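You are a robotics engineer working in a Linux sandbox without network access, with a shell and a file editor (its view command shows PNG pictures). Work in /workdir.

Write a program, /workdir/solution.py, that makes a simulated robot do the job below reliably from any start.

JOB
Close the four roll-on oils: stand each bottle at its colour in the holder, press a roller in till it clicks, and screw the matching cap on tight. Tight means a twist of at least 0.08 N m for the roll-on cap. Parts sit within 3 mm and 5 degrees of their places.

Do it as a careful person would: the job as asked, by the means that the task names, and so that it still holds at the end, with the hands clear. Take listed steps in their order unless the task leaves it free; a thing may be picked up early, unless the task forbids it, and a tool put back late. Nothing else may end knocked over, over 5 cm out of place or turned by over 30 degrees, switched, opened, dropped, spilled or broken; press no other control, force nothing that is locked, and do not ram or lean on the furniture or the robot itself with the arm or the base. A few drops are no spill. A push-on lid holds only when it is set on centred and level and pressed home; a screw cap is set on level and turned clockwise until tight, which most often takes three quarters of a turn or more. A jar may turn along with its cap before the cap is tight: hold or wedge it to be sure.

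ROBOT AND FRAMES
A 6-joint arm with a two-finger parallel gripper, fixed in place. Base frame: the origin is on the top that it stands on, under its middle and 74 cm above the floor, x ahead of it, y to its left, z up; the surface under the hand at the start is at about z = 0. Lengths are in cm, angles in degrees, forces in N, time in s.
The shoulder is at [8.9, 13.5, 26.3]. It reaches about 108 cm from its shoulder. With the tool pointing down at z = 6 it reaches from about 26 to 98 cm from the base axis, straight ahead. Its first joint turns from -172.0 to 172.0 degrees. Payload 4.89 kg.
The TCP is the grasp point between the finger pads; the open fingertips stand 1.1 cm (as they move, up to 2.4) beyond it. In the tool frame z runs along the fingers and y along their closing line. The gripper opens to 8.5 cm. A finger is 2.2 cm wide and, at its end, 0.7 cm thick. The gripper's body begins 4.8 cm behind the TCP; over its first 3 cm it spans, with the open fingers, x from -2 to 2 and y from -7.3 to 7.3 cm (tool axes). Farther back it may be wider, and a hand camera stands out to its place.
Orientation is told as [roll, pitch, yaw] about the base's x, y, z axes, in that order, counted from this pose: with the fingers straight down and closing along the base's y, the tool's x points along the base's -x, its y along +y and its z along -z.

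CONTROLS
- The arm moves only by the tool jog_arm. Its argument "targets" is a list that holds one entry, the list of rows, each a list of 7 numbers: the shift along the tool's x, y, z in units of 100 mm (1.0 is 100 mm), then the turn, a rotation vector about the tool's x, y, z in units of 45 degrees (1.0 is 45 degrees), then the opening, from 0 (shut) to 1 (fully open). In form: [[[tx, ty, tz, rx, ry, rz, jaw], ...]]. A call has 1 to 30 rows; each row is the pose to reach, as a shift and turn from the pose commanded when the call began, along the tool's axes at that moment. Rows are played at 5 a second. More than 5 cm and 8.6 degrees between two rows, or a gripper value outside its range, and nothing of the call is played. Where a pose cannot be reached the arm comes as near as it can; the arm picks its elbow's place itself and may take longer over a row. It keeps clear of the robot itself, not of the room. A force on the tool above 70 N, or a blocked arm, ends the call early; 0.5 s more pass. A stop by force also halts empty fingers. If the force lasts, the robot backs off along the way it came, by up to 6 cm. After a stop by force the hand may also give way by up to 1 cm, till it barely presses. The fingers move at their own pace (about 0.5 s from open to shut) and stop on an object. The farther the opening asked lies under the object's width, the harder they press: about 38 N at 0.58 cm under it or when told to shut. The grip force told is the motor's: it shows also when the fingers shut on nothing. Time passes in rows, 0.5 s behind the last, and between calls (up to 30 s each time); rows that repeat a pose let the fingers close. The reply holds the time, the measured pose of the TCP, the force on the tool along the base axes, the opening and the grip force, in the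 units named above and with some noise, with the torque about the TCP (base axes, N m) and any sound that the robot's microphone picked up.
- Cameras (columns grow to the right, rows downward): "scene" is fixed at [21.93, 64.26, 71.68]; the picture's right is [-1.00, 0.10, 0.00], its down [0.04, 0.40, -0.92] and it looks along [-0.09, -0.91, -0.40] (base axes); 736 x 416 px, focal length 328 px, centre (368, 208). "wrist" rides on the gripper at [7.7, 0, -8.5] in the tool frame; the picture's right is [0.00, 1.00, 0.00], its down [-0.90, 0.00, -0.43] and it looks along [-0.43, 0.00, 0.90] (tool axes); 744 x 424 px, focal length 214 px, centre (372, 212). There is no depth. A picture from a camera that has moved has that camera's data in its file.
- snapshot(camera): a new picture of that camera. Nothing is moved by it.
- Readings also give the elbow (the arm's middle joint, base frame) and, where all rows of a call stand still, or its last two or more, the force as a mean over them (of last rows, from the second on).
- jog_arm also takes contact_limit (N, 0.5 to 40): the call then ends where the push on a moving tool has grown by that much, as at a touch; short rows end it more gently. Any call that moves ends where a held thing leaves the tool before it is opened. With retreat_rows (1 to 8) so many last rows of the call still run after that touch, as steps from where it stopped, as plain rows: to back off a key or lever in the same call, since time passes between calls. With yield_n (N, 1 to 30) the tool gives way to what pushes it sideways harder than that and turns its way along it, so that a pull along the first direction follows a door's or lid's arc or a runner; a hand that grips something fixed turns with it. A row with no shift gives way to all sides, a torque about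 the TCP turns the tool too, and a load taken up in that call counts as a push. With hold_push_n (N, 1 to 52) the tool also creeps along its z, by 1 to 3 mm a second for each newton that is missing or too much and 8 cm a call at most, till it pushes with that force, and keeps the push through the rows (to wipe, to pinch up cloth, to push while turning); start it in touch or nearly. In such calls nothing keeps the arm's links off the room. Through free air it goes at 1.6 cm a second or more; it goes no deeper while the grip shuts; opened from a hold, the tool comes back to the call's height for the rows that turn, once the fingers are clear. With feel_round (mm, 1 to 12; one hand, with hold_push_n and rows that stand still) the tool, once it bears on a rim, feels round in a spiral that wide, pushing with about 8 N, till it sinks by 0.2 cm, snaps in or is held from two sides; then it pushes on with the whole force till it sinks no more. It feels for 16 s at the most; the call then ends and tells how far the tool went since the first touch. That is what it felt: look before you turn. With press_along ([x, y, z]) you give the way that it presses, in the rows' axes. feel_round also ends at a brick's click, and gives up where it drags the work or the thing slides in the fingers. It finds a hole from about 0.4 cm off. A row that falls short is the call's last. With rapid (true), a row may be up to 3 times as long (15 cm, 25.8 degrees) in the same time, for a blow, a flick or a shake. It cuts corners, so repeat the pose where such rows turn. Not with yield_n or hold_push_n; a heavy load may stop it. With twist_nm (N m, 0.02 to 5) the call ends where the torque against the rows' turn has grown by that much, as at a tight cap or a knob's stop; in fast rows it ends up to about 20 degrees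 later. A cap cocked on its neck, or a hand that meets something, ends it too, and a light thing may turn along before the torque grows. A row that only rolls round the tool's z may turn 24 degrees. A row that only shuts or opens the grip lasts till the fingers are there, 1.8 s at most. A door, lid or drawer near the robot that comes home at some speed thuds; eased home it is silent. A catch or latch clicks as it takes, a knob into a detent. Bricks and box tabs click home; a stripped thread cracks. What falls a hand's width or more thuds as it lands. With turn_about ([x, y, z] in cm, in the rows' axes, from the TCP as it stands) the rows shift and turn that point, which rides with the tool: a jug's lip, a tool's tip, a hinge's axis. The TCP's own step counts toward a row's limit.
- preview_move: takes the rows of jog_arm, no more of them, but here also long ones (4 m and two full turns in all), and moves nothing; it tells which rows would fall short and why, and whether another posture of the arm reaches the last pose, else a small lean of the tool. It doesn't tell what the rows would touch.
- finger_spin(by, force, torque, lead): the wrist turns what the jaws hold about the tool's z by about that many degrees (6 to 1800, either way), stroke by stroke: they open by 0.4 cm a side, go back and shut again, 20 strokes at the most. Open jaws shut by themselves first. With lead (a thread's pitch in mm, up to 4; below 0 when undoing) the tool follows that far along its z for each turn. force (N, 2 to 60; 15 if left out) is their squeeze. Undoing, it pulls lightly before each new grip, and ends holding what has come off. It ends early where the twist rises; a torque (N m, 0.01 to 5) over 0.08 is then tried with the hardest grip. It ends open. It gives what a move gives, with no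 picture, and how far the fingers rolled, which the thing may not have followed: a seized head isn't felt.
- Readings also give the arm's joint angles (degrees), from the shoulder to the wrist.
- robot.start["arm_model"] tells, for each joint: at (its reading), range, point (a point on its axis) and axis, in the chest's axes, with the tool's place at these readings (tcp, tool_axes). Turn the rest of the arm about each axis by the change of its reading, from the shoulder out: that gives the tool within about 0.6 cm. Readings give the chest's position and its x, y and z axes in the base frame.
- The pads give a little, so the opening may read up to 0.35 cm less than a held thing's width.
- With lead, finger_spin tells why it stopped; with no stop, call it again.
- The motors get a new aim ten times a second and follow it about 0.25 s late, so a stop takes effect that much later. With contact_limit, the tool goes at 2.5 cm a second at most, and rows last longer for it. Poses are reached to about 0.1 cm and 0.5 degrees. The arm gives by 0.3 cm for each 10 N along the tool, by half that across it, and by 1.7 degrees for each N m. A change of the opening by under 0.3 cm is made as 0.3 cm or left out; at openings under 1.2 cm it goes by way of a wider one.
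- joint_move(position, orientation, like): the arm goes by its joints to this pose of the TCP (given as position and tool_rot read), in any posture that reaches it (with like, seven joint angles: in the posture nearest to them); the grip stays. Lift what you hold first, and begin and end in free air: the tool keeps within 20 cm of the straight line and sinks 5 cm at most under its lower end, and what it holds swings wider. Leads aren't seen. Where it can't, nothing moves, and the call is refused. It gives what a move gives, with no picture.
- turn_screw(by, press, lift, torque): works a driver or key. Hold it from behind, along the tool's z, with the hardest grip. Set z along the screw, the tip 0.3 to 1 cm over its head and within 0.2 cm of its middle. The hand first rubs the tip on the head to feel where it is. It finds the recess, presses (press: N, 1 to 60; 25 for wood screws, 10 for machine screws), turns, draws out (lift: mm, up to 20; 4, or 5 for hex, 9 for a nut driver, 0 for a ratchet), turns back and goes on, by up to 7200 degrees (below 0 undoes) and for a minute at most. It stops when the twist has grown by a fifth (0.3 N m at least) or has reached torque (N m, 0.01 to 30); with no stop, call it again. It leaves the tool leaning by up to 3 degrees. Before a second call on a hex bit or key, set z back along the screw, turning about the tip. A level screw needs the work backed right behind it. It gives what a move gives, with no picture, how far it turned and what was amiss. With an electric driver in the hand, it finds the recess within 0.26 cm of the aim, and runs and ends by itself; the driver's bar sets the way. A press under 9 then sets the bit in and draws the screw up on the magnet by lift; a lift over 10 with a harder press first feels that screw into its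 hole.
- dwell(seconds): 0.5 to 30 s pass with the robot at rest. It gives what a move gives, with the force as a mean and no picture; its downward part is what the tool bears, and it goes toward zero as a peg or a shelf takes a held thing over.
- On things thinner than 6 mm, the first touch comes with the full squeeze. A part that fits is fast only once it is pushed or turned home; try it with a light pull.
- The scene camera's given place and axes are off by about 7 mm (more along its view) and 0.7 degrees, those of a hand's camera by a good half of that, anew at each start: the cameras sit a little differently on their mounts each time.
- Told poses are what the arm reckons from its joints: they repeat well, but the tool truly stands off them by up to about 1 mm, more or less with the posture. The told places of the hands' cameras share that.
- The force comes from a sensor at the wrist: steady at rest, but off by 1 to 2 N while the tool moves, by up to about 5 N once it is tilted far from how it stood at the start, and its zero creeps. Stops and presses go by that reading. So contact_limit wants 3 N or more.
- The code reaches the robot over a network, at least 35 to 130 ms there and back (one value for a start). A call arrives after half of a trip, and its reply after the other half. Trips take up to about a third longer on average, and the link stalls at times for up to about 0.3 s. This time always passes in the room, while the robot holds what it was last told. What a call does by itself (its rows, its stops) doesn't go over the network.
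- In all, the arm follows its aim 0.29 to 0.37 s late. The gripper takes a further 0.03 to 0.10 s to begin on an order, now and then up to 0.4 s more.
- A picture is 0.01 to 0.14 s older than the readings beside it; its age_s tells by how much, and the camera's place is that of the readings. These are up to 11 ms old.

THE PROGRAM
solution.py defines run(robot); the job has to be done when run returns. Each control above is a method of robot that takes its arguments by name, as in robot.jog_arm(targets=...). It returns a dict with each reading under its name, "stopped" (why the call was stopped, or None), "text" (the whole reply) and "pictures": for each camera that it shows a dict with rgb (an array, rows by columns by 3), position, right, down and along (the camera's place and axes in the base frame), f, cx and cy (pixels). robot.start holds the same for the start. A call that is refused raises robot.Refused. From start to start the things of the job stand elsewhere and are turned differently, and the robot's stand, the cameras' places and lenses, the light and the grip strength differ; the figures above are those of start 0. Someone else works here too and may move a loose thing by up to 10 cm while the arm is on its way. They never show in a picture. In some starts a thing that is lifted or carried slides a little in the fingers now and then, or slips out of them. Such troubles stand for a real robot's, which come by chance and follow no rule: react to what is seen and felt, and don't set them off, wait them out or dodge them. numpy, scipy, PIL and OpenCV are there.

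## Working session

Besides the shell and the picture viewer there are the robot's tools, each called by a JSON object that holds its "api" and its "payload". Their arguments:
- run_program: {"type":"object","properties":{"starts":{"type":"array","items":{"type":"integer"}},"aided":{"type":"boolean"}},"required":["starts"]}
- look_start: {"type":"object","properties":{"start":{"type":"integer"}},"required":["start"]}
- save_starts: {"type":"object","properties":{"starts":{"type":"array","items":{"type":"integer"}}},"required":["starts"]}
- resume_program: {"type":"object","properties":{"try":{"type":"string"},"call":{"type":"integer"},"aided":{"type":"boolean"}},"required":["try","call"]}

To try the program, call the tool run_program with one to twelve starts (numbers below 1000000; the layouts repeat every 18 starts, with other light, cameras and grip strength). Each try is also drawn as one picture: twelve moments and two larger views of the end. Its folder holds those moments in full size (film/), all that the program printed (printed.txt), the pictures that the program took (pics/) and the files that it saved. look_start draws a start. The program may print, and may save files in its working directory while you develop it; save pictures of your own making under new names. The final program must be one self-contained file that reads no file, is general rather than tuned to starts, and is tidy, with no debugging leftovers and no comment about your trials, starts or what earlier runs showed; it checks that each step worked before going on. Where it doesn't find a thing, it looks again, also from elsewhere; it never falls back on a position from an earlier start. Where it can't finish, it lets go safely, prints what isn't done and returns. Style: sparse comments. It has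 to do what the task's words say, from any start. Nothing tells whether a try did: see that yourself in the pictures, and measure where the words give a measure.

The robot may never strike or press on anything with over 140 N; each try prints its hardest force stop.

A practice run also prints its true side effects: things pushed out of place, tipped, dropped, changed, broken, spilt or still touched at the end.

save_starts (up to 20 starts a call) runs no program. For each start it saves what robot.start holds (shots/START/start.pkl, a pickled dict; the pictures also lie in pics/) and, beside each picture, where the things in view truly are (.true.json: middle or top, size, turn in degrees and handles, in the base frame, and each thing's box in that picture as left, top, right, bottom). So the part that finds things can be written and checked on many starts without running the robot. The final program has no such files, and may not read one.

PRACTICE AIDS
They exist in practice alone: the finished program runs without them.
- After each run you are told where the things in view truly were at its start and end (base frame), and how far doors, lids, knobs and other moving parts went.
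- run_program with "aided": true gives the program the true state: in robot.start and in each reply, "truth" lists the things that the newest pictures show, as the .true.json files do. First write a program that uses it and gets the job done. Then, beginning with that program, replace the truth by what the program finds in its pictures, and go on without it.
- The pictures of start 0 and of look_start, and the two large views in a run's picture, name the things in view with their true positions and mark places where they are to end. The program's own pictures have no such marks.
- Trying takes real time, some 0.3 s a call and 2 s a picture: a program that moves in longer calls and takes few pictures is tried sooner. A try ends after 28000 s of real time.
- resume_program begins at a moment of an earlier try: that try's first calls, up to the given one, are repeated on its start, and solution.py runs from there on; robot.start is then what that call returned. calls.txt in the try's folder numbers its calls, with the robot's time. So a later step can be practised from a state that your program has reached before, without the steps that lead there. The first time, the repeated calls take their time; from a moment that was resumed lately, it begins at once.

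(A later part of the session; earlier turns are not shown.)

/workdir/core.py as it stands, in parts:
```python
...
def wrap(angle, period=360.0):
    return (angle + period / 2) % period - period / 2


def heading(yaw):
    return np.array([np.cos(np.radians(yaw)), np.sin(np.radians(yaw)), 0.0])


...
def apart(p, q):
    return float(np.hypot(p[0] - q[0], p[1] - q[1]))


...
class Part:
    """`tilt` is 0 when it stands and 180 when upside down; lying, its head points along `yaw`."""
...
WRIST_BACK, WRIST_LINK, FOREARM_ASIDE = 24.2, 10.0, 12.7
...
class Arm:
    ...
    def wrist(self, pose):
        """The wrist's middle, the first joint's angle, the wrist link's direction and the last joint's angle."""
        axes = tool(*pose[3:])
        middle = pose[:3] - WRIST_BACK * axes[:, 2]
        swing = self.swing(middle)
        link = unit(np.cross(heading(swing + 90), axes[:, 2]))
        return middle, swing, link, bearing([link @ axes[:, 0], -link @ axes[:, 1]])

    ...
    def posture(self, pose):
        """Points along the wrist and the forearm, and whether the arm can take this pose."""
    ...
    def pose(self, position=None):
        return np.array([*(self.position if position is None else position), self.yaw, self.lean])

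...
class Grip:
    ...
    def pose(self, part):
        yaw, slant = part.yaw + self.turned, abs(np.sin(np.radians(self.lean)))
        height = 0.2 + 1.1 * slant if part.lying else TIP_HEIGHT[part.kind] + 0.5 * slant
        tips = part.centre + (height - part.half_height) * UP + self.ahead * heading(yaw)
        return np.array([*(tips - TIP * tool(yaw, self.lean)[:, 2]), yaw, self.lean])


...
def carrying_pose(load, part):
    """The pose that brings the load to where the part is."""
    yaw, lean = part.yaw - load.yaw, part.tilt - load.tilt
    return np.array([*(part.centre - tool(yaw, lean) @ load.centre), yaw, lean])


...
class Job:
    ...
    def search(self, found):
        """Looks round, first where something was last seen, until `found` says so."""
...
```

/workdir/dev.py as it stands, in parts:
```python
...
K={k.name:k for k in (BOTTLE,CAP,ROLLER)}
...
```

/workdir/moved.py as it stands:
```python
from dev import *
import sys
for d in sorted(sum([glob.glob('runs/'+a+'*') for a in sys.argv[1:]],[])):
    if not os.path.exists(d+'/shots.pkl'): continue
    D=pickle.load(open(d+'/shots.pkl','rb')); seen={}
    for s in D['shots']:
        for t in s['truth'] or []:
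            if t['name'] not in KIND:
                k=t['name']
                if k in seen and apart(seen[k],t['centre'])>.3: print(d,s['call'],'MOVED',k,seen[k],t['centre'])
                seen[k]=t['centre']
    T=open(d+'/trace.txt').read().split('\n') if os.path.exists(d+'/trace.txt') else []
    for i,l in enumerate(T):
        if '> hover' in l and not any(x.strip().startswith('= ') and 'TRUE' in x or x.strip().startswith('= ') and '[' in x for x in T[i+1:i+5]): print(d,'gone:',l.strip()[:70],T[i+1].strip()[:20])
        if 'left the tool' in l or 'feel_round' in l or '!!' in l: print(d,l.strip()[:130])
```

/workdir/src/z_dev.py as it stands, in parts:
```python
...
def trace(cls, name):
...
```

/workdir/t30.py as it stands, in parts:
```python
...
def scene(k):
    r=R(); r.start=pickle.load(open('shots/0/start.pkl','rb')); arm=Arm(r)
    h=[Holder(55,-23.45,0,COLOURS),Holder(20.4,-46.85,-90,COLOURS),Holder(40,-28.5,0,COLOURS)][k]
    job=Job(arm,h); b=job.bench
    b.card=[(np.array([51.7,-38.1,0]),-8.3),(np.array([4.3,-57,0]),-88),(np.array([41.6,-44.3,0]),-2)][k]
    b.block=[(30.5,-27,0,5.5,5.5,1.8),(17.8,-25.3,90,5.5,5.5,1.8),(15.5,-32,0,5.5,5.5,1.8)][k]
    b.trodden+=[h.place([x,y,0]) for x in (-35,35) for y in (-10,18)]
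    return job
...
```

{"api": "run_program", "payload": {"starts": [110,111,112,113,114,115,116,118,119,120,121,122]}}

```text
start 110: the program ran to its end; ended at 1068 s after 530 calls; force stops 0; side effects: none; picture: runs/023_start110/film.png
truly, at the start (base frame, cm): roll-on bottle middle [75.3, -23.3, 3.5], turned 169.0 degrees; roll-on bottle middle [64.5, -35.1, 3.5], turned -87.0 degrees; roll-on bottle middle [57.9, -12.6, 3.5], turned 103.0 degrees; roll-on bottle middle [82.5, -35.4, 3.5], turned 60.0 degrees; roller fitment middle [55.5, -34.5, 0.7], turned 97.0 degrees; roll-on cap middle [27.4, -21.8, 1.2], turned 70.0 degrees; roller fitment middle [17.5, -35.0, 0.7], turned -25.0 degrees; roll-on cap middle [66.8, -25.9, 1.7], turned 154.0 degrees; roller fitment middle [45.4, -34.9, 0.7], turned -163.0 degrees; roll-on cap middle [41.5, -16.8, 1.2], turned -128.0 degrees; roller fitment middle [35.8, -19.3, 0.7], turned -20.0 degrees; roll-on cap middle [53.5, -20.2, 1.2], turned -151.0 degrees
truly, at the end (base frame, cm): roll-on bottle middle [59.3, -29.0, 4.1], turned -179.0 degrees; roll-on bottle middle [53.1, -29.0, 4.1], turned -179.0 degrees; roll-on bottle middle [46.9, -29.0, 4.1], turned 0.0 degrees; roll-on bottle middle [40.7, -29.0, 4.1], turned 2.0 degrees; roll-on cap middle [59.3, -29.0, 7.9], turned -103.0 degrees; roll-on cap middle [53.1, -29.0, 7.9], turned -105.0 degrees; roll-on cap middle [46.9, -29.0, 7.9], turned -70.0 degrees; roll-on cap middle [40.7, -29.0, 7.9], turned -74.0 degrees; roll-on leaflet middle [47.3, -55.8, 13.3], turned 178.0 degrees; roller block middle [25.5, -32.0, 0.9], turned 180.0 degrees
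Trying again: the pink bottle bears too soon; it may have slid in the fingers.
All four oils are closed.
END time 1068.2 cpu 11 calls 530 pics 41

start 111: the program ran to its end; ended at 1153 s after 573 calls; force stops 0; side effects: none; picture: runs/023_start111/film.png
truly, at the start (base frame, cm): roll-on bottle middle [82.8, -43.0, 3.5], turned 96.0 degrees; roll-on bottle middle [72.7, -47.2, 3.5], turned -31.0 degrees; roll-on bottle middle [72.2, -28.3, 3.5], turned -123.0 degrees; roll-on bottle middle [74.4, -34.8, 3.5], turned 169.0 degrees; roller fitment middle [36.1, -8.9, 0.7], turned -10.0 degrees; roll-on cap middle [38.0, -21.4, 1.2], turned 140.0 degrees; roller fitment middle [32.2, -38.7, 0.8], turned -147.0 degrees; roll-on cap middle [58.8, -19.9, 1.2], turned -39.0 degrees; roller fitment middle [18.2, -32.5, 0.7], turned 54.0 degrees; roll-on cap middle [47.0, -14.5, 1.2], turned 129.0 degrees; roller fitment middle [28.7, -16.5, 0.7], turned -169.0 degrees; roll-on cap middle [59.6, -13.4, 1.2], turned 78.0 degrees; roller block middle [25.5, -32.0, 0.9], turned 180.0 degrees
truly, at the end (base frame, cm): roll-on bottle middle [59.3, -29.0, 4.1], turned 2.0 degrees; roll-on bottle middle [53.1, -29.0, 4.1], turned -88.0 degrees; roll-on bottle middle [46.9, -29.0, 4.1], turned -179.0 degrees; roll-on bottle middle [40.7, -29.0, 4.1], turned 91.0 degrees; roll-on cap middle [59.3, -29.0, 7.9], turned -101.0 degrees; roll-on cap middle [53.1, -29.0, 7.9], turned -24.0 degrees; roll-on cap middle [46.9, -29.0, 7.9], turned -97.0 degrees; roll-on cap middle [40.7, -29.0, 7.9], turned -52.0 degrees; roll-on leaflet middle [45.5, -56.0, 13.3], turned 180.0 degrees; roller block middle [25.5, -32.0, 0.9], turned 180.0 degrees
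All four oils are closed.
END time 1152.6 cpu 13 calls 573 pics 44

start 112: the program ran to its end; ended at 1120 s after 574 calls; force stops 0; side effects: none; picture: runs/023_start112/film.png
truly, at the start (base frame, cm): roll-on bottle middle [66.3, -28.6, 3.5], turned 70.0 degrees; roll-on bottle middle [75.0, -32.1, 3.5], turned 2.0 degrees; roll-on bottle middle [71.9, -18.5, 3.5], turned 10.0 degrees; roll-on bottle middle [75.6, -27.4, 3.5], turned 73.0 degrees; roller fitment middle [24.3, -14.7, 0.7], turned -60.0 degrees; roll-on cap middle [45.9, -20.1, 1.2], turned 16.0 degrees; roller fitment middle [14.2, -31.0, 0.7], turned 71.0 degrees; roll-on cap middle [61.3, -9.2, 1.2], turned 67.0 degrees; roller fitment middle [34.1, -23.5, 0.7], turned 23.0 degrees; roll-on cap middle [46.1, -12.0, 1.2], turned 21.0 degrees; roller fitment middle [20.1, -39.0, 0.7], turned 91.0 degrees; roll-on cap middle [58.2, -15.8, 1.2], turned -159.0 degrees; roller block middle [21.4, -25.5, 0.9], turned 169.0 degrees
truly, at the end (base frame, cm): roll-on bottle middle [54.3, -29.0, 4.1], turned 2.0 degrees; roll-on bottle middle [48.1, -29.0, 4.1], turned -1.0 degrees; roll-on bottle middle [41.9, -29.0, 4.1], turned 2.0 degrees; roll-on bottle middle [35.7, -29.0, 4.1], turned 2.0 degrees; roll-on cap middle [54.3, -29.0, 7.9], turned -102.0 degrees; roll-on cap middle [48.1, -29.0, 7.9], turned -124.0 degrees; roll-on cap middle [41.9, -29.0, 7.9], turned -99.0 degrees; roll-on cap middle [35.7, -29.0, 7.9], turned -73.0 degrees; roll-on leaflet middle [51.0, -51.3, 13.3], turned -178.0 degrees; roller block middle [21.4, -25.5, 0.9], turned 169.0 degrees
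Trying again: the green bottle slipped out of the fingers.
All four oils are closed.
END time 1119.8 cpu 11 calls 574 pics 45

start 113: the program ran to its end; ended at 1102 s after 567 calls; force stops 0; side effects: none; picture: runs/023_start113/film.png
truly, at the start (base frame, cm): roll-on bottle middle [78.8, -3.5, 3.5], turned 89.0 degrees; roll-on bottle middle [76.8, -17.7, 3.5], turned -177.0 degrees; roll-on bottle middle [70.2, -31.2, 3.5], turned 55.0 degrees; roll-on bottle middle [77.7, -26.1, 3.5], turned -155.0 degrees; roller fitment middle [59.7, -32.1, 0.7], turned -177.0 degrees; roll-on cap middle [48.8, -1.3, 1.2], turned -142.0 degrees; roller fitment middle [37.7, -22.6, 0.7], turned -10.0 degrees; roll-on cap middle [76.0, -11.0, 1.2], turned -143.0 degrees; roller fitment middle [60.9, -18.3, 0.7], turned 121.0 degrees; roll-on cap middle [63.2, -11.5, 1.2], turned -89.0 degrees; roller fitment middle [47.2, -32.1, 0.7], turned 45.0 degrees; roll-on cap middle [50.1, -13.0, 1.2], turned -32.0 degrees
truly, at the end (base frame, cm): roll-on bottle middle [64.3, -24.0, 4.1], turned 1.0 degrees; roll-on bottle middle [58.1, -24.0, 4.1], turned 92.0 degrees; roll-on bottle middle [51.9, -24.0, 4.1], turned 1.0 degrees; roll-on bottle middle [45.7, -24.0, 4.1], turned -178.0 degrees; roll-on cap middle [64.3, -24.0, 7.9], turned -28.0 degrees; roll-on cap middle [58.1, -24.0, 7.9], turned -72.0 degrees; roll-on cap middle [51.9, -24.0, 7.9], turned -71.0 degrees; roll-on cap middle [45.7, -24.0, 7.9], turned -47.0 degrees; roll-on leaflet middle [45.5, -47.6, 13.3], turned 175.0 degrees; roller block middle [30.5, -27.0, 0.9], turned 180.0 degrees
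Trying again: the pink bottle does not go in.
All four oils are closed.
END time 1102.3 cpu 12 calls 567 pics 42

start 114: the program ran to its end; ended at 1062 s after 552 calls; force stops 0; side effects: none; picture: runs/023_start114/film.png
truly, at the start (base frame, cm): roll-on bottle middle [74.7, -27.8, 3.5], turned -22.0 degrees; roll-on bottle middle [64.1, -31.5, 3.5], turned -21.0 degrees; roll-on bottle middle [73.1, -20.7, 3.5], turned -123.0 degrees; roll-on bottle middle [88.7, -29.6, 3.5], turned 156.0 degrees; roller fitment middle [63.5, -7.8, 0.7], turned 72.0 degrees; roll-on cap middle [36.3, -11.1, 1.2], turned -141.0 degrees; roller fitment middle [43.9, -7.0, 0.7], turned 21.0 degrees; roll-on cap middle [65.4, -15.2, 1.2], turned -154.0 degrees; roller fitment middle [44.1, -32.1, 0.7], turned -113.0 degrees; roll-on cap middle [40.2, -16.4, 1.2], turned 13.0 degrees; roller fitment middle [40.8, -35.8, 0.7], turned 2.0 degrees; roll-on cap middle [50.9, -11.6, 1.2], turned 36.0 degrees
truly, at the end (base frame, cm): roll-on bottle middle [64.3, -24.0, 4.1], turned -90.0 degrees; roll-on bottle middle [58.1, -24.0, 4.1], turned -88.0 degrees; roll-on bottle middle [51.9, -24.0, 4.1], turned -178.0 degrees; roll-on bottle middle [45.7, -24.0, 4.1], turned 91.0 degrees; roll-on cap middle [64.3, -24.0, 7.9], turned -112.0 degrees; roll-on cap middle [58.1, -24.0, 7.9], turned -105.0 degrees; roll-on cap middle [51.9, -24.0, 7.9], turned -62.0 degrees; roll-on cap middle [45.7, -24.0, 7.9], turned -43.0 degrees; roll-on leaflet middle [52.3, -50.9, 13.3], turned 178.0 degrees; roller block middle [30.5, -27.0, 0.9], turned 180.0 degrees
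Trying again: the roller slipped out of the fingers.
All four oils are closed.
END time 1062.0 cpu 10 calls 552 pics 43

start 115: the program ran to its end; ended at 1070 s after 533 calls; force stops 0; side effects: none; picture: runs/023_start115/film.png
truly, at the start (base frame, cm): roll-on bottle middle [76.2, -15.1, 3.5], turned -159.0 degrees; roll-on bottle middle [60.7, -36.5, 3.5], turned 74.0 degrees; roll-on bottle middle [69.6, -34.8, 3.5], turned 173.0 degrees; roll-on bottle middle [84.6, -18.9, 3.5], turned -41.0 degrees; roller fitment middle [35.9, -37.4, 0.7], turned -31.0 degrees; roll-on cap middle [41.0, -11.6, 1.2], turned -37.0 degrees; roller fitment middle [15.9, -28.0, 0.7], turned 163.0 degrees; roll-on cap middle [58.5, -21.0, 1.2], turned 32.0 degrees; roller fitment middle [43.0, -36.5, 0.7], turned -115.0 degrees; roll-on cap middle [50.5, -20.8, 1.2], turned -174.0 degrees; roller fitment middle [21.2, -20.2, 0.7], turned -77.0 degrees; roll-on cap middle [56.3, -12.0, 1.2], turned -13.0 degrees; roll-on leaflet middle [48.6, -53.3, 13.3], turned 174.0 degrees; roller block middle [25.5, -32.0, 0.9], turned 180.0 degrees
truly, at the end (base frame, cm): roll-on bottle middle [59.3, -29.0, 4.1], turned 92.0 degrees; roll-on bottle middle [53.1, -29.0, 4.1], turned 1.0 degrees; roll-on bottle middle [46.9, -29.0, 4.1], turned 92.0 degrees; roll-on bottle middle [40.7, -29.0, 4.1], turned -90.0 degrees; roll-on cap middle [59.3, -29.0, 7.9], turned -126.0 degrees; roll-on cap middle [53.1, -29.0, 7.9], turned -98.0 degrees; roll-on cap middle [46.9, -29.0, 7.9], turned -99.0 degrees; roll-on cap middle [40.7, -29.0, 7.9], turned -100.0 degrees; roll-on leaflet middle [48.6, -53.3, 13.3], turned 174.0 degrees; roller block middle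 [25.5, -32.0, 0.9], turned 180.0 degrees
All four oils are closed.
END time 1069.9 cpu 11 calls 533 pics 41

start 116: the program ran to its end; ended at 1083 s after 568 calls; force stops 0; side effects: none; picture: runs/023_start116/film.png
truly, at the start (base frame, cm): roll-on bottle middle [87.9, -35.7, 3.5], turned -88.0 degrees; roll-on bottle middle [69.2, -34.7, 3.5], turned 129.0 degrees; roll-on bottle middle [64.6, -25.9, 3.5], turned 39.0 degrees; roll-on bottle middle [70.8, -24.5, 3.5], turned -51.0 degrees; roller fitment middle [55.8, -35.1, 0.7], turned 6.0 degrees; roll-on cap middle [39.0, -19.9, 1.2], turned 27.0 degrees; roller fitment middle [34.3, -25.9, 0.7], turned -105.0 degrees; roll-on cap middle [47.9, -4.8, 1.2], turned 136.0 degrees; roller fitment middle [45.3, -22.5, 0.7], turned -43.0 degrees; roll-on cap middle [62.6, -11.9, 1.2], turned -147.0 degrees; roller fitment middle [26.2, -18.4, 0.7], turned 171.0 degrees; roll-on cap middle [61.1, -18.3, 1.2], turned 145.0 degrees; roll-on leaflet middle [52.8, -55.4, 13.3], turned 176.0 degrees; roller block middle [25.5, -32.0, 0.9], turned 180.0 degrees
truly, at the end (base frame, cm): roll-on bottle middle [59.3, -29.0, 4.1], turned -178.0 degrees; roll-on bottle middle [53.1, -29.0, 4.1], turned 92.0 degrees; roll-on bottle middle [46.9, -29.0, 4.1], turned -88.0 degrees; roll-on bottle middle [40.7, -29.0, 4.1], turned -88.0 degrees; roll-on cap middle [59.3, -29.0, 7.9], turned -72.0 degrees; roll-on cap middle [53.1, -29.0, 7.9], turned -44.0 degrees; roll-on cap middle [46.9, -29.0, 7.9], turned -73.0 degrees; roll-on cap middle [40.7, -29.0, 7.9], turned -101.0 degrees; roll-on leaflet middle [52.8, -55.4, 13.3], turned 176.0 degrees; roller block middle [25.5,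 -32.0, 0.9], turned 180.0 degrees
Trying again: the arm did not get there (out of reach).
All four oils are closed.
END time 1082.8 cpu 13 calls 568 pics 44

start 118: the program ran to its end; ended at 1127 s after 586 calls; force stops 0; side effects: none; picture: runs/023_start118/film.png
truly, at the start (base frame, cm): roll-on bottle middle [79.8, -22.0, 3.5], turned 129.0 degrees; roll-on bottle middle [63.8, -37.7, 3.5], turned 0.0 degrees; roll-on bottle middle [73.0, -30.3, 3.5], turned 5.0 degrees; roll-on bottle middle [84.8, -26.0, 3.5], turned 146.0 degrees; roller fitment middle [41.2, -18.1, 0.7], turned -165.0 degrees; roll-on cap middle [52.0, -18.5, 1.2], turned 81.0 degrees; roller fitment middle [46.9, -11.4, 0.7], turned -168.0 degrees; roll-on cap middle [68.8, -16.5, 1.2], turned -65.0 degrees; roller fitment middle [40.2, -35.4, 0.7], turned -108.0 degrees; roll-on cap middle [35.3, -19.7, 1.2], turned 103.0 degrees; roller fitment middle [45.2, -21.4, 0.7], turned 17.0 degrees; roll-on cap middle [48.5, -4.3, 1.2], turned -98.0 degrees; roller block middle [25.5, -32.0, 0.9], turned 180.0 degrees
truly, at the end (base frame, cm): roll-on bottle middle [59.3, -29.0, 4.1], turned 91.0 degrees; roll-on bottle middle [53.1, -29.0, 4.1], turned 1.0 degrees; roll-on bottle middle [46.9, -29.0, 4.1], turned -89.0 degrees; roll-on bottle middle [40.7, -29.0, 4.1], turned 91.0 degrees; roll-on cap middle [59.3, -29.0, 7.9], turned -101.0 degrees; roll-on cap middle [53.1, -29.0, 7.9], turned -99.0 degrees; roll-on cap middle [46.9, -29.0, 7.9], turned 79.0 degrees; roll-on cap middle [40.7, -29.0, 7.9], turned -104.0 degrees; roll-on leaflet middle [43.1, -52.5, 13.3], turned 174.0 degrees; roller block middle [25.5, -32.0, 0.9], turned 180.0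 degrees
Trying again: no clear way for the arm.
All four oils are closed.
END time 1126.6 cpu 10 calls 586 pics 46

start 119: the program ran to its end; ended at 1010 s after 546 calls; force stops 0; side effects: none; picture: runs/023_start119/film.png
truly, at the start (base frame, cm): roll-on bottle middle [70.4, -16.5, 3.5], turned 154.0 degrees; roll-on bottle middle [76.8, -31.6, 3.5], turned -39.0 degrees; roll-on bottle middle [66.0, -21.3, 3.5], turned 24.0 degrees; roll-on bottle middle [79.0, -24.1, 3.5], turned 80.0 degrees; roller fitment middle [57.6, -13.2, 0.7], turned -20.0 degrees; roll-on cap middle [32.3, -12.8, 1.2], turned -137.0 degrees; roller fitment middle [40.4, -32.9, 0.7], turned 176.0 degrees; roll-on cap middle [68.0, -10.2, 1.2], turned 5.0 degrees; roller fitment middle [51.2, -13.1, 0.7], turned -13.0 degrees; roll-on cap middle [40.5, -13.6, 1.2], turned -156.0 degrees; roller fitment middle [42.7, -23.0, 0.7], turned -77.0 degrees; roll-on cap middle [53.9, -6.9, 1.2], turned -76.0 degrees
truly, at the end (base frame, cm): roll-on bottle middle [64.3, -29.0, 4.1], turned 90.0 degrees; roll-on bottle middle [58.1, -29.0, 4.1], turned -89.0 degrees; roll-on bottle middle [51.9, -29.0, 4.1], turned 2.0 degrees; roll-on bottle middle [45.7, -29.0, 4.1], turned 0.0 degrees; roll-on cap middle [64.3, -29.0, 7.9], turned -104.0 degrees; roll-on cap middle [58.1, -29.0, 7.9], turned -101.0 degrees; roll-on cap middle [51.9, -29.0, 7.9], turned -105.0 degrees; roll-on cap middle [45.7, -29.0, 7.9], turned -106.0 degrees; roll-on leaflet middle [54.1, -50.6, 13.3], turned -179.0 degrees; roller block middle [30.5, -32.0, 0.9], turned 180.0 degrees
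All four oils are closed.
END time 1010.1 cpu 11 calls 546 pics 40

start 120: the program ran to its end; ended at 1074 s after 551 calls; force stops 0; side effects: none; picture: runs/023_start120/film.png
truly, at the start (base frame, cm): roll-on bottle middle [69.1, -9.5, 3.5], turned -29.0 degrees; roll-on bottle middle [77.6, -33.7, 3.5], turned 19.0 degrees; roll-on bottle middle [77.4, -19.5, 3.5], turned -173.0 degrees; roll-on bottle middle [78.0, -42.4, 3.5], turned -22.0 degrees; roller fitment middle [40.2, -12.0, 0.7], turned 95.0 degrees; roll-on cap middle [48.7, -18.6, 1.2], turned -32.0 degrees; roller fitment middle [35.3, -23.2, 0.7], turned -9.0 degrees; roll-on cap middle [71.7, -21.9, 1.2], turned -124.0 degrees; roller fitment middle [39.1, -23.1, 0.7], turned 15.0 degrees; roll-on cap middle [57.6, -20.7, 1.2], turned -114.0 degrees; roller fitment middle [56.2, -36.4, 0.7], turned 80.0 degrees; roll-on cap middle [62.1, -12.7, 1.2], turned 51.0 degrees
truly, at the end (base frame, cm): roll-on bottle middle [64.3, -29.0, 4.1], turned -89.0 degrees; roll-on bottle middle [58.1, -29.0, 4.1], turned 2.0 degrees; roll-on bottle middle [51.9, -29.0, 4.1], turned 92.0 degrees; roll-on bottle middle [45.7, -29.0, 4.1], turned -89.0 degrees; roll-on cap middle [64.3, -29.0, 7.9], turned -78.0 degrees; roll-on cap middle [58.1, -29.0, 7.9], turned -74.0 degrees; roll-on cap middle [51.9, -29.0, 7.9], turned -72.0 degrees; roll-on cap middle [45.7, -29.0, 7.9], turned -71.0 degrees; roll-on leaflet middle [51.2, -52.0, 13.3], turned -178.0 degrees; roller block middle [30.5, -32.0, 0.9], turned 180.0 degrees
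Trying again: the green bottle bears too soon; it may have slid in the fingers.
All four oils are closed.
END time 1073.8 cpu 10 calls 551 pics 43

start 121: the program ran to its end; ended at 1213 s after 617 calls; force stops 0; side effects: none; picture: runs/023_start121/film.png
truly, at the start (base frame, cm): roll-on bottle middle [35.0, -66.5, 3.5], turned -45.0 degrees; roll-on bottle middle [11.3, -67.4, 3.5], turned -169.0 degrees; roll-on bottle middle [23.1, -71.6, 3.5], turned 90.0 degrees; roll-on bottle middle [14.2, -79.9, 3.5], turned 15.0 degrees; roller fitment middle [33.9, -24.4, 0.7], turned -141.0 degrees; roll-on cap middle [29.3, -30.4, 1.2], turned -37.0 degrees; roller fitment middle [28.0, -36.2, 0.7], turned 176.0 degrees; roll-on cap middle [44.8, -46.0, 1.2], turned -31.0 degrees; roller fitment middle [37.6, -38.5, 0.7], turned 46.0 degrees; roll-on cap middle [35.5, -43.6, 1.2], turned -93.0 degrees; roll-on cap middle [32.8, -49.8, 1.2], turned 123.0 degrees; roller block middle [17.7, -25.3, 0.9], turned 90.0 degrees
truly, at the end (base frame, cm): roll-on bottle middle [21.0, -59.3, 4.1], turned -179.0 degrees; roll-on bottle middle [21.0, -53.1, 4.1], turned 92.0 degrees; roll-on bottle middle [21.0, -46.9, 4.1], turned 1.0 degrees; roll-on bottle middle [20.9, -40.7, 4.1], turned -88.0 degrees; roll-on cap middle [21.0, -59.3, 7.9], turned 172.0 degrees; roll-on cap middle [21.0, -53.1, 7.9], turned 172.0 degrees; roll-on cap middle [21.0, -46.9, 7.9], turned -165.0 degrees; roll-on cap middle [20.9, -40.7, 7.9], turned 170.0 degrees; roll-on leaflet middle [-5.4, -57.3, 13.3], turned 92.0 degrees; roller block middle [17.7, -25.3, 0.9], turned 90.0 degrees
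Trying again: the pink bottle bears too soon; it may have slid in the fingers.
Trying again: the roller slipped out of the fingers.
All four oils are closed.
END time 1213.3 cpu 11 calls 617 pics 48

start 122: the program ran to its end; ended at 1261 s after 687 calls; force stops 0; side effects: none; picture: runs/023_start122/film.png
truly, at the start (base frame, cm): roll-on bottle middle [80.1, -13.6, 3.5], turned -90.0 degrees; roll-on bottle middle [69.1, -30.4, 3.5], turned 113.0 degrees; roll-on bottle middle [78.3, -21.4, 3.5], turned 139.0 degrees; roll-on bottle middle [86.0, -35.4, 3.5], turned -133.0 degrees; roller fitment middle [49.8, -28.7, 0.7], turned -156.0 degrees; roll-on cap middle [41.2, -6.0, 1.2], turned 25.0 degrees; roller fitment middle [39.8, -32.9, 0.7], turned -97.0 degrees; roll-on cap middle [70.4, -17.9, 1.2], turned 22.0 degrees; roller fitment middle [31.1, -38.9, 0.7], turned -24.0 degrees; roll-on cap middle [38.8, -16.3, 1.2], turned 165.0 degrees; roller fitment middle [17.6, -25.3, 0.7], turned 142.0 degrees; roll-on cap middle [62.4, -11.6, 1.2], turned -11.0 degrees
truly, at the end (base frame, cm): roll-on bottle middle [64.3, -24.0, 4.1], turned -179.0 degrees; roll-on bottle middle [58.1, -24.0, 4.1], turned 91.0 degrees; roll-on bottle middle [51.9, -24.0, 4.1], turned 92.0 degrees; roll-on bottle middle [45.7, -24.0, 4.1], turned -178.0 degrees; roll-on cap middle [64.3, -24.0, 7.9], turned -72.0 degrees; roll-on cap middle [58.1, -24.0, 7.9], turned -76.0 degrees; roll-on cap middle [51.9, -24.0, 7.9], turned -77.0 degrees; roll-on cap middle [45.7, -24.0, 7.9], turned -76.0 degrees; roll-on leaflet middle [55.3, -46.9, 13.3], turned 178.0 degrees; roller block middle [30.5, -27.0, 0.9], turned 180.0 degrees
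Trying again: no clear way for the arm.
Trying again: no clear way for the arm.
Trying again: no clear way for the arm.
Trying again: no clear way for the arm.
All four oils are closed.
END time 1260.9 cpu 15 calls 687 pics 61
```

```bash
cd /workdir && python3 moved.py 023 | grep -v feel_round | cut -c1-170; sed -n '/> fit roller/,/> fit cap/p' runs/023_start122/trace.txt | grep -v "look $\|gap 1\|= True\|close_on\|> hover\|line_up\|foot\|hold_push\|contact_limit\|bears_within" | cut -c1-215 | head -120
```

```text
runs/023_start110 !! 74 Trouble('the pink bottle bears too soon; it may have slid in the fingers')
runs/023_start112 #50 jog_arm {} [71.86, -18.49, 10.45] [0.7, -0.8, -0.1] 1.4 stopped in row 5: the held thing left the tool; the commanded pose is 
runs/023_start112 !! 50 Trouble('the green bottle slipped out of the fingers')
runs/023_start113 !! 108 Trouble('the pink bottle does not go in')
runs/023_start114 #179 jog_arm {} [65.79, -3.28, 10.33] [-2.1, -1.5, 1.3] 0.4 stopped in row 3: the held thing left the tool; the commanded pose is 
runs/023_start114 !! 179 Trouble('the roller slipped out of the fingers')
runs/023_start115 gone: > hover roller[21.30 -20.17 1.10] y0 t0 r0.64 Grip(-55,15,1.4) #107 look
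runs/023_start116 !! 238 Trouble('the arm did not get there (out of reach)')
runs/023_start116 gone: > hover roller[35.00 -10.51 0.75] y-96 t97 r0.92 Grip(0,60,1.4) #291 preview would f
runs/023_start118 !! 460 NoWay('no clear way for the arm')
runs/023_start120 !! 77 Trouble('the green bottle bears too soon; it may have slid in the fingers')
runs/023_start121 !! 56 Trouble('the pink bottle bears too soon; it may have slid in the fingers')
runs/023_start121 #324 jog_arm {} [30.16, -64.93, 14.9] [0.1, 0.2, -0.5] 0.41 stopped in row 5: the held thing left the tool; the commanded pose is 
runs/023_start121 !! 324 Trouble('the roller slipped out of the fingers')
runs/023_start122 !! 142 NoWay('no clear way for the arm')
runs/023_start122 gone: > hover roller[46.04 0.42 1.10] y0 t0 r0.68 Grip(-19,0,1.4) #159 look
runs/023_start122 !! 222 NoWay('no clear way for the arm')
runs/023_start122 !! 321 NoWay('no clear way for the arm')
runs/023_start122 !! 422 NoWay('no clear way for the arm')
> fit roller orange None
  > pick roller[39.68 -32.90 0.75] y331 t97 r0.89 Grip(0,0,1.4)
      = roller[39.70 -32.91 0.75] y329 t97 r0.92
  > set_aside
    > put roller[48.96 0.49 0.75] y-17 t97 r0.92
  > pick roller[48.96 0.49 0.75] y-17 t97 r0.92 Grip(0,60,1.4)
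      = roller[48.98 0.36 0.75] y-17 t97 r0.94
  > put roller[49.06 0.39 1.10] y-17 t0 r0.94
    #140 preview would fall short: row 5 (row 5: the arm would meet the robot's body; short by 1.2 cm and 0.0 degrees; no clear posture reaches the last pose from here
    #141 preview would fall short: row 6 (row 6: the arm would meet the robot's body; short by 1.2 cm and 0.0 degrees; no clear posture reaches the last pose from here
    #142 preview would fall short: row 6 (row 6: the arm would meet the robot's body; short by 1.2 cm and 0.0 degrees; no clear posture reaches the last pose from here
  !! 142 NoWay('no clear way for the arm')
> recover
  > set_aside
    > put roller[45.96 0.49 0.75] y-44 t97 r0.94
> found_at_place roller orange
  > inspect roller orange
    = False
> look_at [55.88 -1.73 9.25] 16 (0, 40, -40)
> fit roller green None
  > pick roller[46.04 0.42 1.10] y0 t0 r0.68 Grip(-19,0,1.4)
    = False
  > pick roller[45.91 0.57 0.75] y315 t97 r0.98 Grip(0,60,1.4)
      = roller[45.93 0.53 0.75] y314 t97 r0.87
  > put roller[45.91 0.51 1.10] y-46 t0 r0.87
  > pick roller[45.91 0.51 1.10] y-46 t0 r0.87 Grip(27,0,1.4)
      = roller[45.93 0.47 1.10] y-46 t0 r0.97
  > bring green
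  > sink
  > press_roller False
> fit roller pink None
  > pick roller[49.72 -28.80 0.75] y271 t97 r0.75 Grip(0,15,1.4)
      = roller[49.74 -28.71 0.75] y271 t97 r0.77
  > set_aside
    > put roller[48.96 0.49 0.75] y-17 t97 r0.77
  > pick roller[48.96 0.49 0.75] y-17 t97 r0.77 Grip(0,60,1.4)
      = roller[48.99 0.48 0.75] y-18 t97 r0.88
  > put roller[48.96 0.48 1.10] y-18 t0 r0.88
    #220 preview would fall short: row 5 (row 5: the arm would meet the robot's body; short by 0.7 cm and 0.0 degrees; no clear posture reaches the last pose from here
    #221 preview would fall short: row 6 (row 6: the arm would meet the robot's body; short by 0.7 cm and 0.0 degrees; no clear posture reaches the last pose from here
    #222 preview would fall short: row 6 (row 6: the arm would meet the robot's body; short by 0.7 cm and 0.0 degrees; no clear posture reaches the last pose from here
  !! 222 NoWay('no clear way for the arm')
> recover
  > set_aside
    > put roller[45.96 0.49 0.75] y-44 t97 r0.88
> found_at_place roller pink
  > inspect roller pink
    = False
> look_at [55.79 -1.74 9.31] 16 (0, 40, -40)
> fit roller purple None
  > pick roller[45.96 0.49 0.75] y-44 t97 r0.88 Grip(0,60,1.4)
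      = roller[45.92 0.52 0.75] y-42 t97 r0.92
  > put roller[45.93 0.57 1.10] y-42 t0 r0.92
  > pick roller[45.93 0.57 1.10] y-42 t0 r0.92 Grip(23,0,1.4)
      = roller[45.97 0.62 1.10] y-42 t0 r0.98
  > bring purple
  > sink
  > press_roller False
> fit roller orange None
  > pick roller[30.91 -39.01 0.75] y402 t97 r0.85 Grip(0,-30,1.4)
      = roller[30.96 -39.00 0.75] y583 t97 r0.78
  > set_aside
    > put roller[51.95 -5.52 0.75] y26 t97 r0.78
  > pick roller[51.95 -5.52 0.75] y26 t97 r0.78 Grip(0,60,1.4)
      = roller[51.93 -5.56 0.75] y206 t97 r0.91
    = False
  > pick roller[51.93 -5.56 0.75] y206 t97 r0.91 Grip(0,0,1.4)
      = roller[51.84 -5.59 0.75] y206 t97 r0.83
  > set_aside
    > put roller[48.96 0.49 0.75] y-17 t97 r0.83
  > pick roller[48.96 0.49 0.75] y-17 t97 r0.83 Grip(0,60,1.4)
      = roller[48.90 0.17 0.75] y-15 t97 r0.92
  > put roller[48.91 0.16 1.10] y-15 t0 r0.92
    #319 preview would fall short: row 5 (row 5: the arm would meet the robot's body; short by 2.2 cm and 0.0 degrees; no clear posture reaches the last pose from here
    #320 preview would fall short: row 6 (row 6: the arm would meet the robot's body; short by 2.2 cm and 0.0 degrees; no clear posture reaches the last pose from here
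    #321 preview would fall short: row 6 (row 6: the arm would meet the robot's body; short by 2.2 cm and 0.0 degrees; no clear posture reaches the last pose from here
  !! 321 NoWay('no clear way for the arm')
> recover
  > set_aside
    > put roller[45.96 0.49 0.75] y-44 t97 r0.92
> found_at_place roller orange
  > inspect roller orange
    = False
> look_at [55.78 -1.70 9.31] 16 (0, 40, -40)
> fit roller pink None
  > pick roller[45.96 0.49 0.75] y-44 t97 r0.92 Grip(0,60,1.4)
      = roller[45.95 0.48 0.75] y-43 t97 r0.91
  > put roller[45.96 0.48 1.10] y-43 t0 r0.91
  > pick roller[45.96 0.48 1.10] y-43 t0 r0.91 Grip(24,0,1.4)
      = roller[45.93 0.45 1.10] y-43 t0 r0.94
  > bring pink
  > sink
  > press_roller False
> fit roller orange None
  > pick roller[17.54 -25.19 0.75] y208 t97 r0.92 Grip(0,-30,1.4)
      = roller[17.73 -25.16 0.75] y392 t97 r0.81
  > set_aside
    > put roller[45.96 0.49 0.75] y-44 t97 r0.81
      #381 preview would fall short: row 2, 3, 4, 5, 6, 7, 8, 9, 10 (row 2: the arm would meet the robot's body; short by 3.1 cm and 23.0 degrees; another posture of the
      #382 preview would fall short: row 2, 3, 4, 5, 6, 7, 8, 9, 10 (row 2: the arm would meet the robot's body; short by 3.0 cm and 18.0 degrees; another posture of the
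      #383 preview would fall short: row 2, 3, 4, 5, 6, 7, 8, 9, 10 (row 2: the arm would meet the robot's body; short by 1.2 cm and 6.0 degrees; another posture of the 
    > put roller[51.95 -5.52 0.75] y26 t97 r0.81
  > pick roller[51.95 -5.52 0.75] y26 t97 r0.81 Grip(0,60,1.4)
      = roller[51.84 -5.62 0.75] y203 t97 r0.88
    = False
  > pick roller[51.84 -5.62 0.75] y203 t97 r0.88 Grip(0,0,1.4)
      = roller[51.78 -5.63 0.75] y203 t97 r0.80
  > set_aside
    > put roller[48.96 0.49 0.75] y-17 t97 r0.80
  > pick roller[48.96 0.49 0.75] y-17 t97 r0.80 Grip(0,60,1.4)
      = roller[49.01 0.46 0.75] y-18 t97 r0.90
  > put roller[48.98 0.45 1.10] y-18 t0 r0.90
    #420 preview would fall short: row 5 (row 5: the arm would meet the robot's body; short by 0.7 cm and 0.0 degrees; no clear posture reaches the last pose from here
    #421 preview would fall short: row 6 (row 6: the arm would meet the robot's body; short by 0.7 cm and 0.0 degrees; no clear posture reaches the last pose from here
    #422 preview would fall short: row 6 (row 6: the arm would meet the robot's body; short by 0.7 cm and 0.0 degrees; no clear posture reaches the last pose from here
  !! 422 NoWay('no clear way for the arm')
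> recover
  > set_aside
    > put roller[45.96 0.49 0.75] y-44 t97 r0.90
> found_at_place roller orange
```

```bash
cd /workdir && grep -n "!!" -B 12 -A 3 runs/023_start116/trace.txt | cut -c1-330; grep -n "!!" -B 12 -A 3 runs/023_start118/trace.txt | cut -c1-230; for s in 112 114 121; do grep -n "slipped" -B 6 runs/023_start$s/trace.txt | cut -c1-160; done
```

```text
191-    = True
192-  > set_aside
193-    > put roller[32.00 -7.51 0.75] y-96 t97 r0.96
194-      #224 jog_arm {'contact_limit': 3.0} [31.96, -8.09, 2.69] [0.2, 0.8, 0.1] 1.5 stopped in row 10: the force on the tool changed by as much as was ask []
195-  > pick roller[32.00 -7.51 0.75] y-96 t97 r0.96 Grip(0,60,1.4)
196-    > hover roller[32.00 -7.51 0.75] y-96 t97 r0.96 Grip(0,60,1.4)
197-      #231 look 
198-      = roller[31.97 -7.56 0.75] y-97 t97 r0.93
199-    > close_on roller[31.97 -7.56 0.75] y-97 t97 r0.93 Grip(0,60,1.4)
200-      gap 1.33 force 20.0 load roller[-0.41 -0.00 2.47] y0 t37 r0.93
201-    = True
202-  > put roller[31.94 -7.57 1.10] y-97 t0 r0.93
203:  !! 238 Trouble('the arm did not get there (out of reach)')
204-> recover
205-  > set_aside
206-    > put roller[50.00 -13.51 1.10] y-34 t0 r0.93
364-    = False
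365-  > pick green cap[50.14 -7.84 1.65] y-3 t180 r0.96 Grip(0,50,1.4)
366-    > hover green cap[50.14 -7.84 1.65] y-3 t180 r0.96 Grip(0,50,1.4)
367-      #453 look 
368-      = green cap[50.10 -7.87 1.65] y-3 t180 r0.94
369-    > close_on green cap[50.10 -7.87 1.65] y-3 t180 r0.94 Grip(0,50,1.4)
370-      gap 2.27 force 20.6 load green cap[0.01 -0.00 2.41] y0 t130 r0.94
371-    = True
372-  > put green cap[50.08 -7.93 1.20] y-3 t90 r0.94
373-    #458 preview would fall short: row 5 (row 5: the arm would meet the robot's body; short by 0.3 cm and 0.0 degrees; no clear posture reaches the last pose from here
374-    #459 preview would fall short: row 6 (row 6: the arm would meet the robot's body; short by 0.3 cm and 0.0 degrees; no clear posture reaches the last pose from here
375-    #460 preview would fall short: row 6 (row 6: the arm would meet the robot's body; short by 0.3 cm and 0.0 degrees; no clear posture reaches the last pose from here
376:  !! 460 NoWay('no clear way for the arm')
377-> recover
378-  > set_aside
379-    > put green cap[49.97 -7.46 1.65] y-27 t180 r0.94
49-    > hover green bottle[71.86 -18.42 3.50] y9 t0 r0.96 Grip(0,0,1.4)
50-      #46 look 
51-      = green bottle[71.85 -18.45 3.50] y9 t0 r0.94
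52-    > close_on green bottle[71.85 -18.45 3.50] y9 t0 r0.94 Grip(0,0,1.4)
53-      gap 2.39 force 22.3 load green bottle[-0.06 0.00 2.15] y0 t-0 r0.94
54-    #50 jog_arm {} [71.86, -18.49, 10.45] [0.7, -0.8, -0.1] 1.4 stopped in row 5: the held thing left the tool; the commanded pose is  []
55:  !! 50 Trouble('the green bottle slipped out of the fingers')
156-      = roller[63.94 -2.79 0.75] y-14 t97 r0.88
157-    > close_on roller[63.94 -2.79 0.75] y-14 t97 r0.88 Grip(0,60,1.4)
158-      gap 1.32 force 28.4 load roller[-0.43 -0.00 2.44] y0 t37 r0.88
159-    = True
160-  > put roller[63.99 -2.81 1.10] y-15 t0 r0.88
161-    #179 jog_arm {} [65.79, -3.28, 10.33] [-2.1, -1.5, 1.3] 0.4 stopped in row 3: the held thing left the tool; the commanded pose is  []
162:  !! 179 Trouble('the roller slipped out of the fingers')
263-      = roller[30.19 -64.95 1.10] y-128 t0 r0.96
264-    > close_on roller[30.19 -64.95 1.10] y-128 t0 r0.96 Grip(48,0,1.4)
265-      gap 1.36 force 34.4 load roller[0.05 -0.00 2.31] y0 t0 r0.96
266-    = True
267-  > bring purple
268-    #324 jog_arm {} [30.16, -64.93, 14.9] [0.1, 0.2, -0.5] 0.41 stopped in row 5: the held thing left the tool; the commanded pose is  ['heard: thud']
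269:  !! 324 Trouble('the roller slipped out of the fingers')
```

```bash
cd /workdir && cat > t32.py <<'E'
from t30 import *
import re
job=scene(0); arm=job.arm
def feats(pose):
    middle, swing, link, roll = arm.wrist(pose); corner = middle + WRIST_LINK * link; end = corner - FOREARM_ASIDE * heading(swing + 90)
    out, up = (end - arm.shoulder) @ heading(swing), end[2] - arm.shoulder[2]
    links,ok=arm.posture(pose)
    return [out,up,np.hypot(out,up),wrap(pose[3]-swing),apart(middle,arm.shoulder),apart(corner,arm.shoulder),middle[2],corner[2],pose[4],ok]
rows=[]
for f in sorted(glob.glob('runs/0[12][0-9]_*/trace.txt')):
    if f<'runs/018': continue
    L=open(f).read().split('\n')
    for i,l in enumerate(L):
        m=re.match(r'  > put (?:\w+ )?(roller|cap)\[(\S+) (\S+) (\S+)\] y(\S+) t(\S+)',l)
        g=re.search(r'load .*\[(\S+) (\S+) (\S+)\] y(\S+) t(\S+)',L[i-2]) if m else None
        if not g: continue
        k=K[m[1]]; p=Part(k,'x',np.array([float(m[j]) for j in (2,3,4)]),float(m[5]),float(m[6]))
        ld=Part(k,'x',np.array([float(g[j]) for j in (1,2,3)]),float(g[4]),float(g[5]))
        bad='preview' in L[i+1] or 'out of reach' in L[i+1]
        rows.append((feats(carrying_pose(ld,p)),bad,f[5:17],p.centre,p.yaw,re.findall(r'short by (\S+)',L[i+1])))
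rows.sort(key=lambda r:r[0][2])
print(len(rows),'out up span turned midR cornerR midZ cornerZ lean ok')
for n,r in enumerate(rows):
    if r[1] or n<28: print(np.round(r[0],1),*r[1:])
print('spans',np.percentile([r[0][2] for r in rows],[5,10,25,50,75,100]))
E
python3 t32.py
```

```text
337 out up span turned midR cornerR midZ cornerZ lean ok
[ 14.3  -6.8  15.8  68.6  27.4  19.6  22.1  19.5 -37.    1. ] True 022_start102 [ 46.03 -10.58   1.1 ] 10.0 ['7.3']
[ 15.4  -4.6  16.  -84.5  28.7  20.4  22.3  21.7 -36.    1. ] True 018_start26/ [31.96 -7.42  1.1 ] -95.0 ['1.1']
[ 15.6  -5.1  16.4 -82.8  28.9  20.6  22.2  21.2 -37.    1. ] False 023_start111 [ 31.74 -10.48   1.1 ] -99.0 []
[ 15.4  -5.9  16.5  75.8  28.6  20.4  22.2  20.4 -37.    1. ] False 022_start102 [ 46.13 -10.54   1.1 ] 16.0 []
[ 15.4  -6.3  16.6  74.1  28.5  20.4  22.   20.  -37.    1. ] False 022_start102 [ 46.23 -10.45   1.1 ] 15.0 []
[ 16.   -4.5  16.6 -87.   29.2  20.9  22.2  21.8 -37.    1. ] True 023_start116 [31.94 -7.57  1.1 ] -97.0 []
[ 15.8  -5.1  16.6 -82.7  29.1  20.7  22.1  21.2 -37.    1. ] False 018_start23/ [33.91 -2.52  1.1 ] -82.0 []
[ 15.7  -6.4  17.  -71.3  28.8  20.7  22.2  19.9 -37.    1. ] False 019_start20/ [ 34.98 -10.3    1.1 ] -87.0 []
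[ 17.1  -4.8  17.8  85.2  30.3  21.8  22.1  21.5 -37.    1. ] False 022_start102 [ 45.86 -10.6    1.1 ] 24.0 []
[ 15.9  -8.2  17.8  40.1  28.1  20.8  22.8  18.1 -35.    1. ] False 022_start63/ [48.99 -2.66  1.65] 4.0 []
[ 17.   -5.8  18.  -77.6  30.1  21.7  22.2  20.5 -37.    1. ] False 019_start20/ [ 34.67 -10.58   1.1 ] -93.0 []
[ 17.2  -5.8  18.1 -77.8  30.2  21.8  22.1  20.5 -37.    1. ] False 018_start20/ [ 34.79 -10.5    1.1 ] -93.0 []
[ 16.2  -8.4  18.2  37.1  28.3  21.   22.8  17.9 -35.    1. ] False 022_start104 [48.98 -5.08  1.65] -1.0 []
[ 16.2  -8.3  18.2  37.5  28.4  21.1  22.9  18.  -35.    1. ] False 023_start122 [49.09 -5.31  1.65] -1.0 []
[ 15.9  -9.9  18.7  41.5  27.8  20.8  21.7  16.4 -40.    1. ] True 022_start100 [50.03 -7.62  1.2 ] -2.0 ['1.1']
[ 18.   -5.4  18.8 -80.2  31.   22.4  22.2  20.9 -37.    1. ] False 019_start20/ [ 34.99 -10.5    1.1 ] -95.0 []
[ 18.1  -5.3  18.9 -80.6  31.1  22.5  22.2  21.  -37.    1. ] False 018_start20/ [ 35.06 -10.35   1.1 ] -95.0 []
[ 15.9 -10.2  18.9   5.   27.4  20.8  22.1  16.1 -37.    1. ] True 023_start122 [48.91  0.16  1.1 ] -15.0 ['2.2']
[ 16.  -10.1  19.   40.3  27.9  20.9  21.6  16.2 -40.    1. ] True 023_start118 [50.08 -7.93  1.2 ] -3.0 ['0.3']
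[ 18.2  -5.3  19.  -81.1  31.2  22.6  22.1  21.  -37.    1. ] False 018_start20/ [ 34.96 -10.57   1.1 ] -96.0 []
[ 17.2  -8.2  19.   38.5  29.2  21.8  22.9  18.1 -35.    1. ] False 023_start120 [ 48.97 -10.19   1.65] -6.0 []
[ 16.6  -9.3  19.  -38.2  28.6  21.4  22.1  17.  -37.    1. ] False 018_start35/ [ 36.59 -22.91   1.1 ] -80.0 []
[ 18.2  -5.7  19.1  71.2  31.   22.6  22.8  20.6 -35.    1. ] False 018_start20/ [ 46.94 -13.29   1.65] 13.0 []
[ 18.4  -5.3  19.1 -81.4  31.3  22.7  22.1  21.  -37.    1. ] False 023_start116 [ 35.05 -10.47   1.1 ] -96.0 []
[ 18.3  -5.4  19.1 -80.3  31.3  22.7  22.1  20.9 -37.    1. ] False 018_start23/ [37.04 -2.59  1.1 ] -80.0 []
[ 18.4  -5.5  19.2  72.5  31.2  22.7  22.9  20.8 -35.    1. ] False 019_start20/ [ 46.86 -13.31   1.65] 14.0 []
[ 17.3  -8.3  19.2  38.2  29.3  21.9  22.8  18.  -35.    1. ] False 022_start102 [ 49.19 -10.16   1.65] -6.0 []
[ 16.4 -10.2  19.3   1.1  27.8  21.2  22.1  16.1 -37.    1. ] True 023_start122 [49.06  0.39  1.1 ] -17.0 ['1.2']
[ 16.5 -10.1  19.3  -0.7  27.9  21.2  22.2  16.2 -37.    1. ] True 023_start122 [48.96  0.48  1.1 ] -18.0 ['0.7']
[ 16.5 -10.2  19.3  -0.7  27.9  21.2  22.1  16.1 -37.    1. ] True 023_start122 [48.98  0.45  1.1 ] -18.0 ['0.7']
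spans [18.89 19.41 21.91 27.68 38.79 55.53]
```

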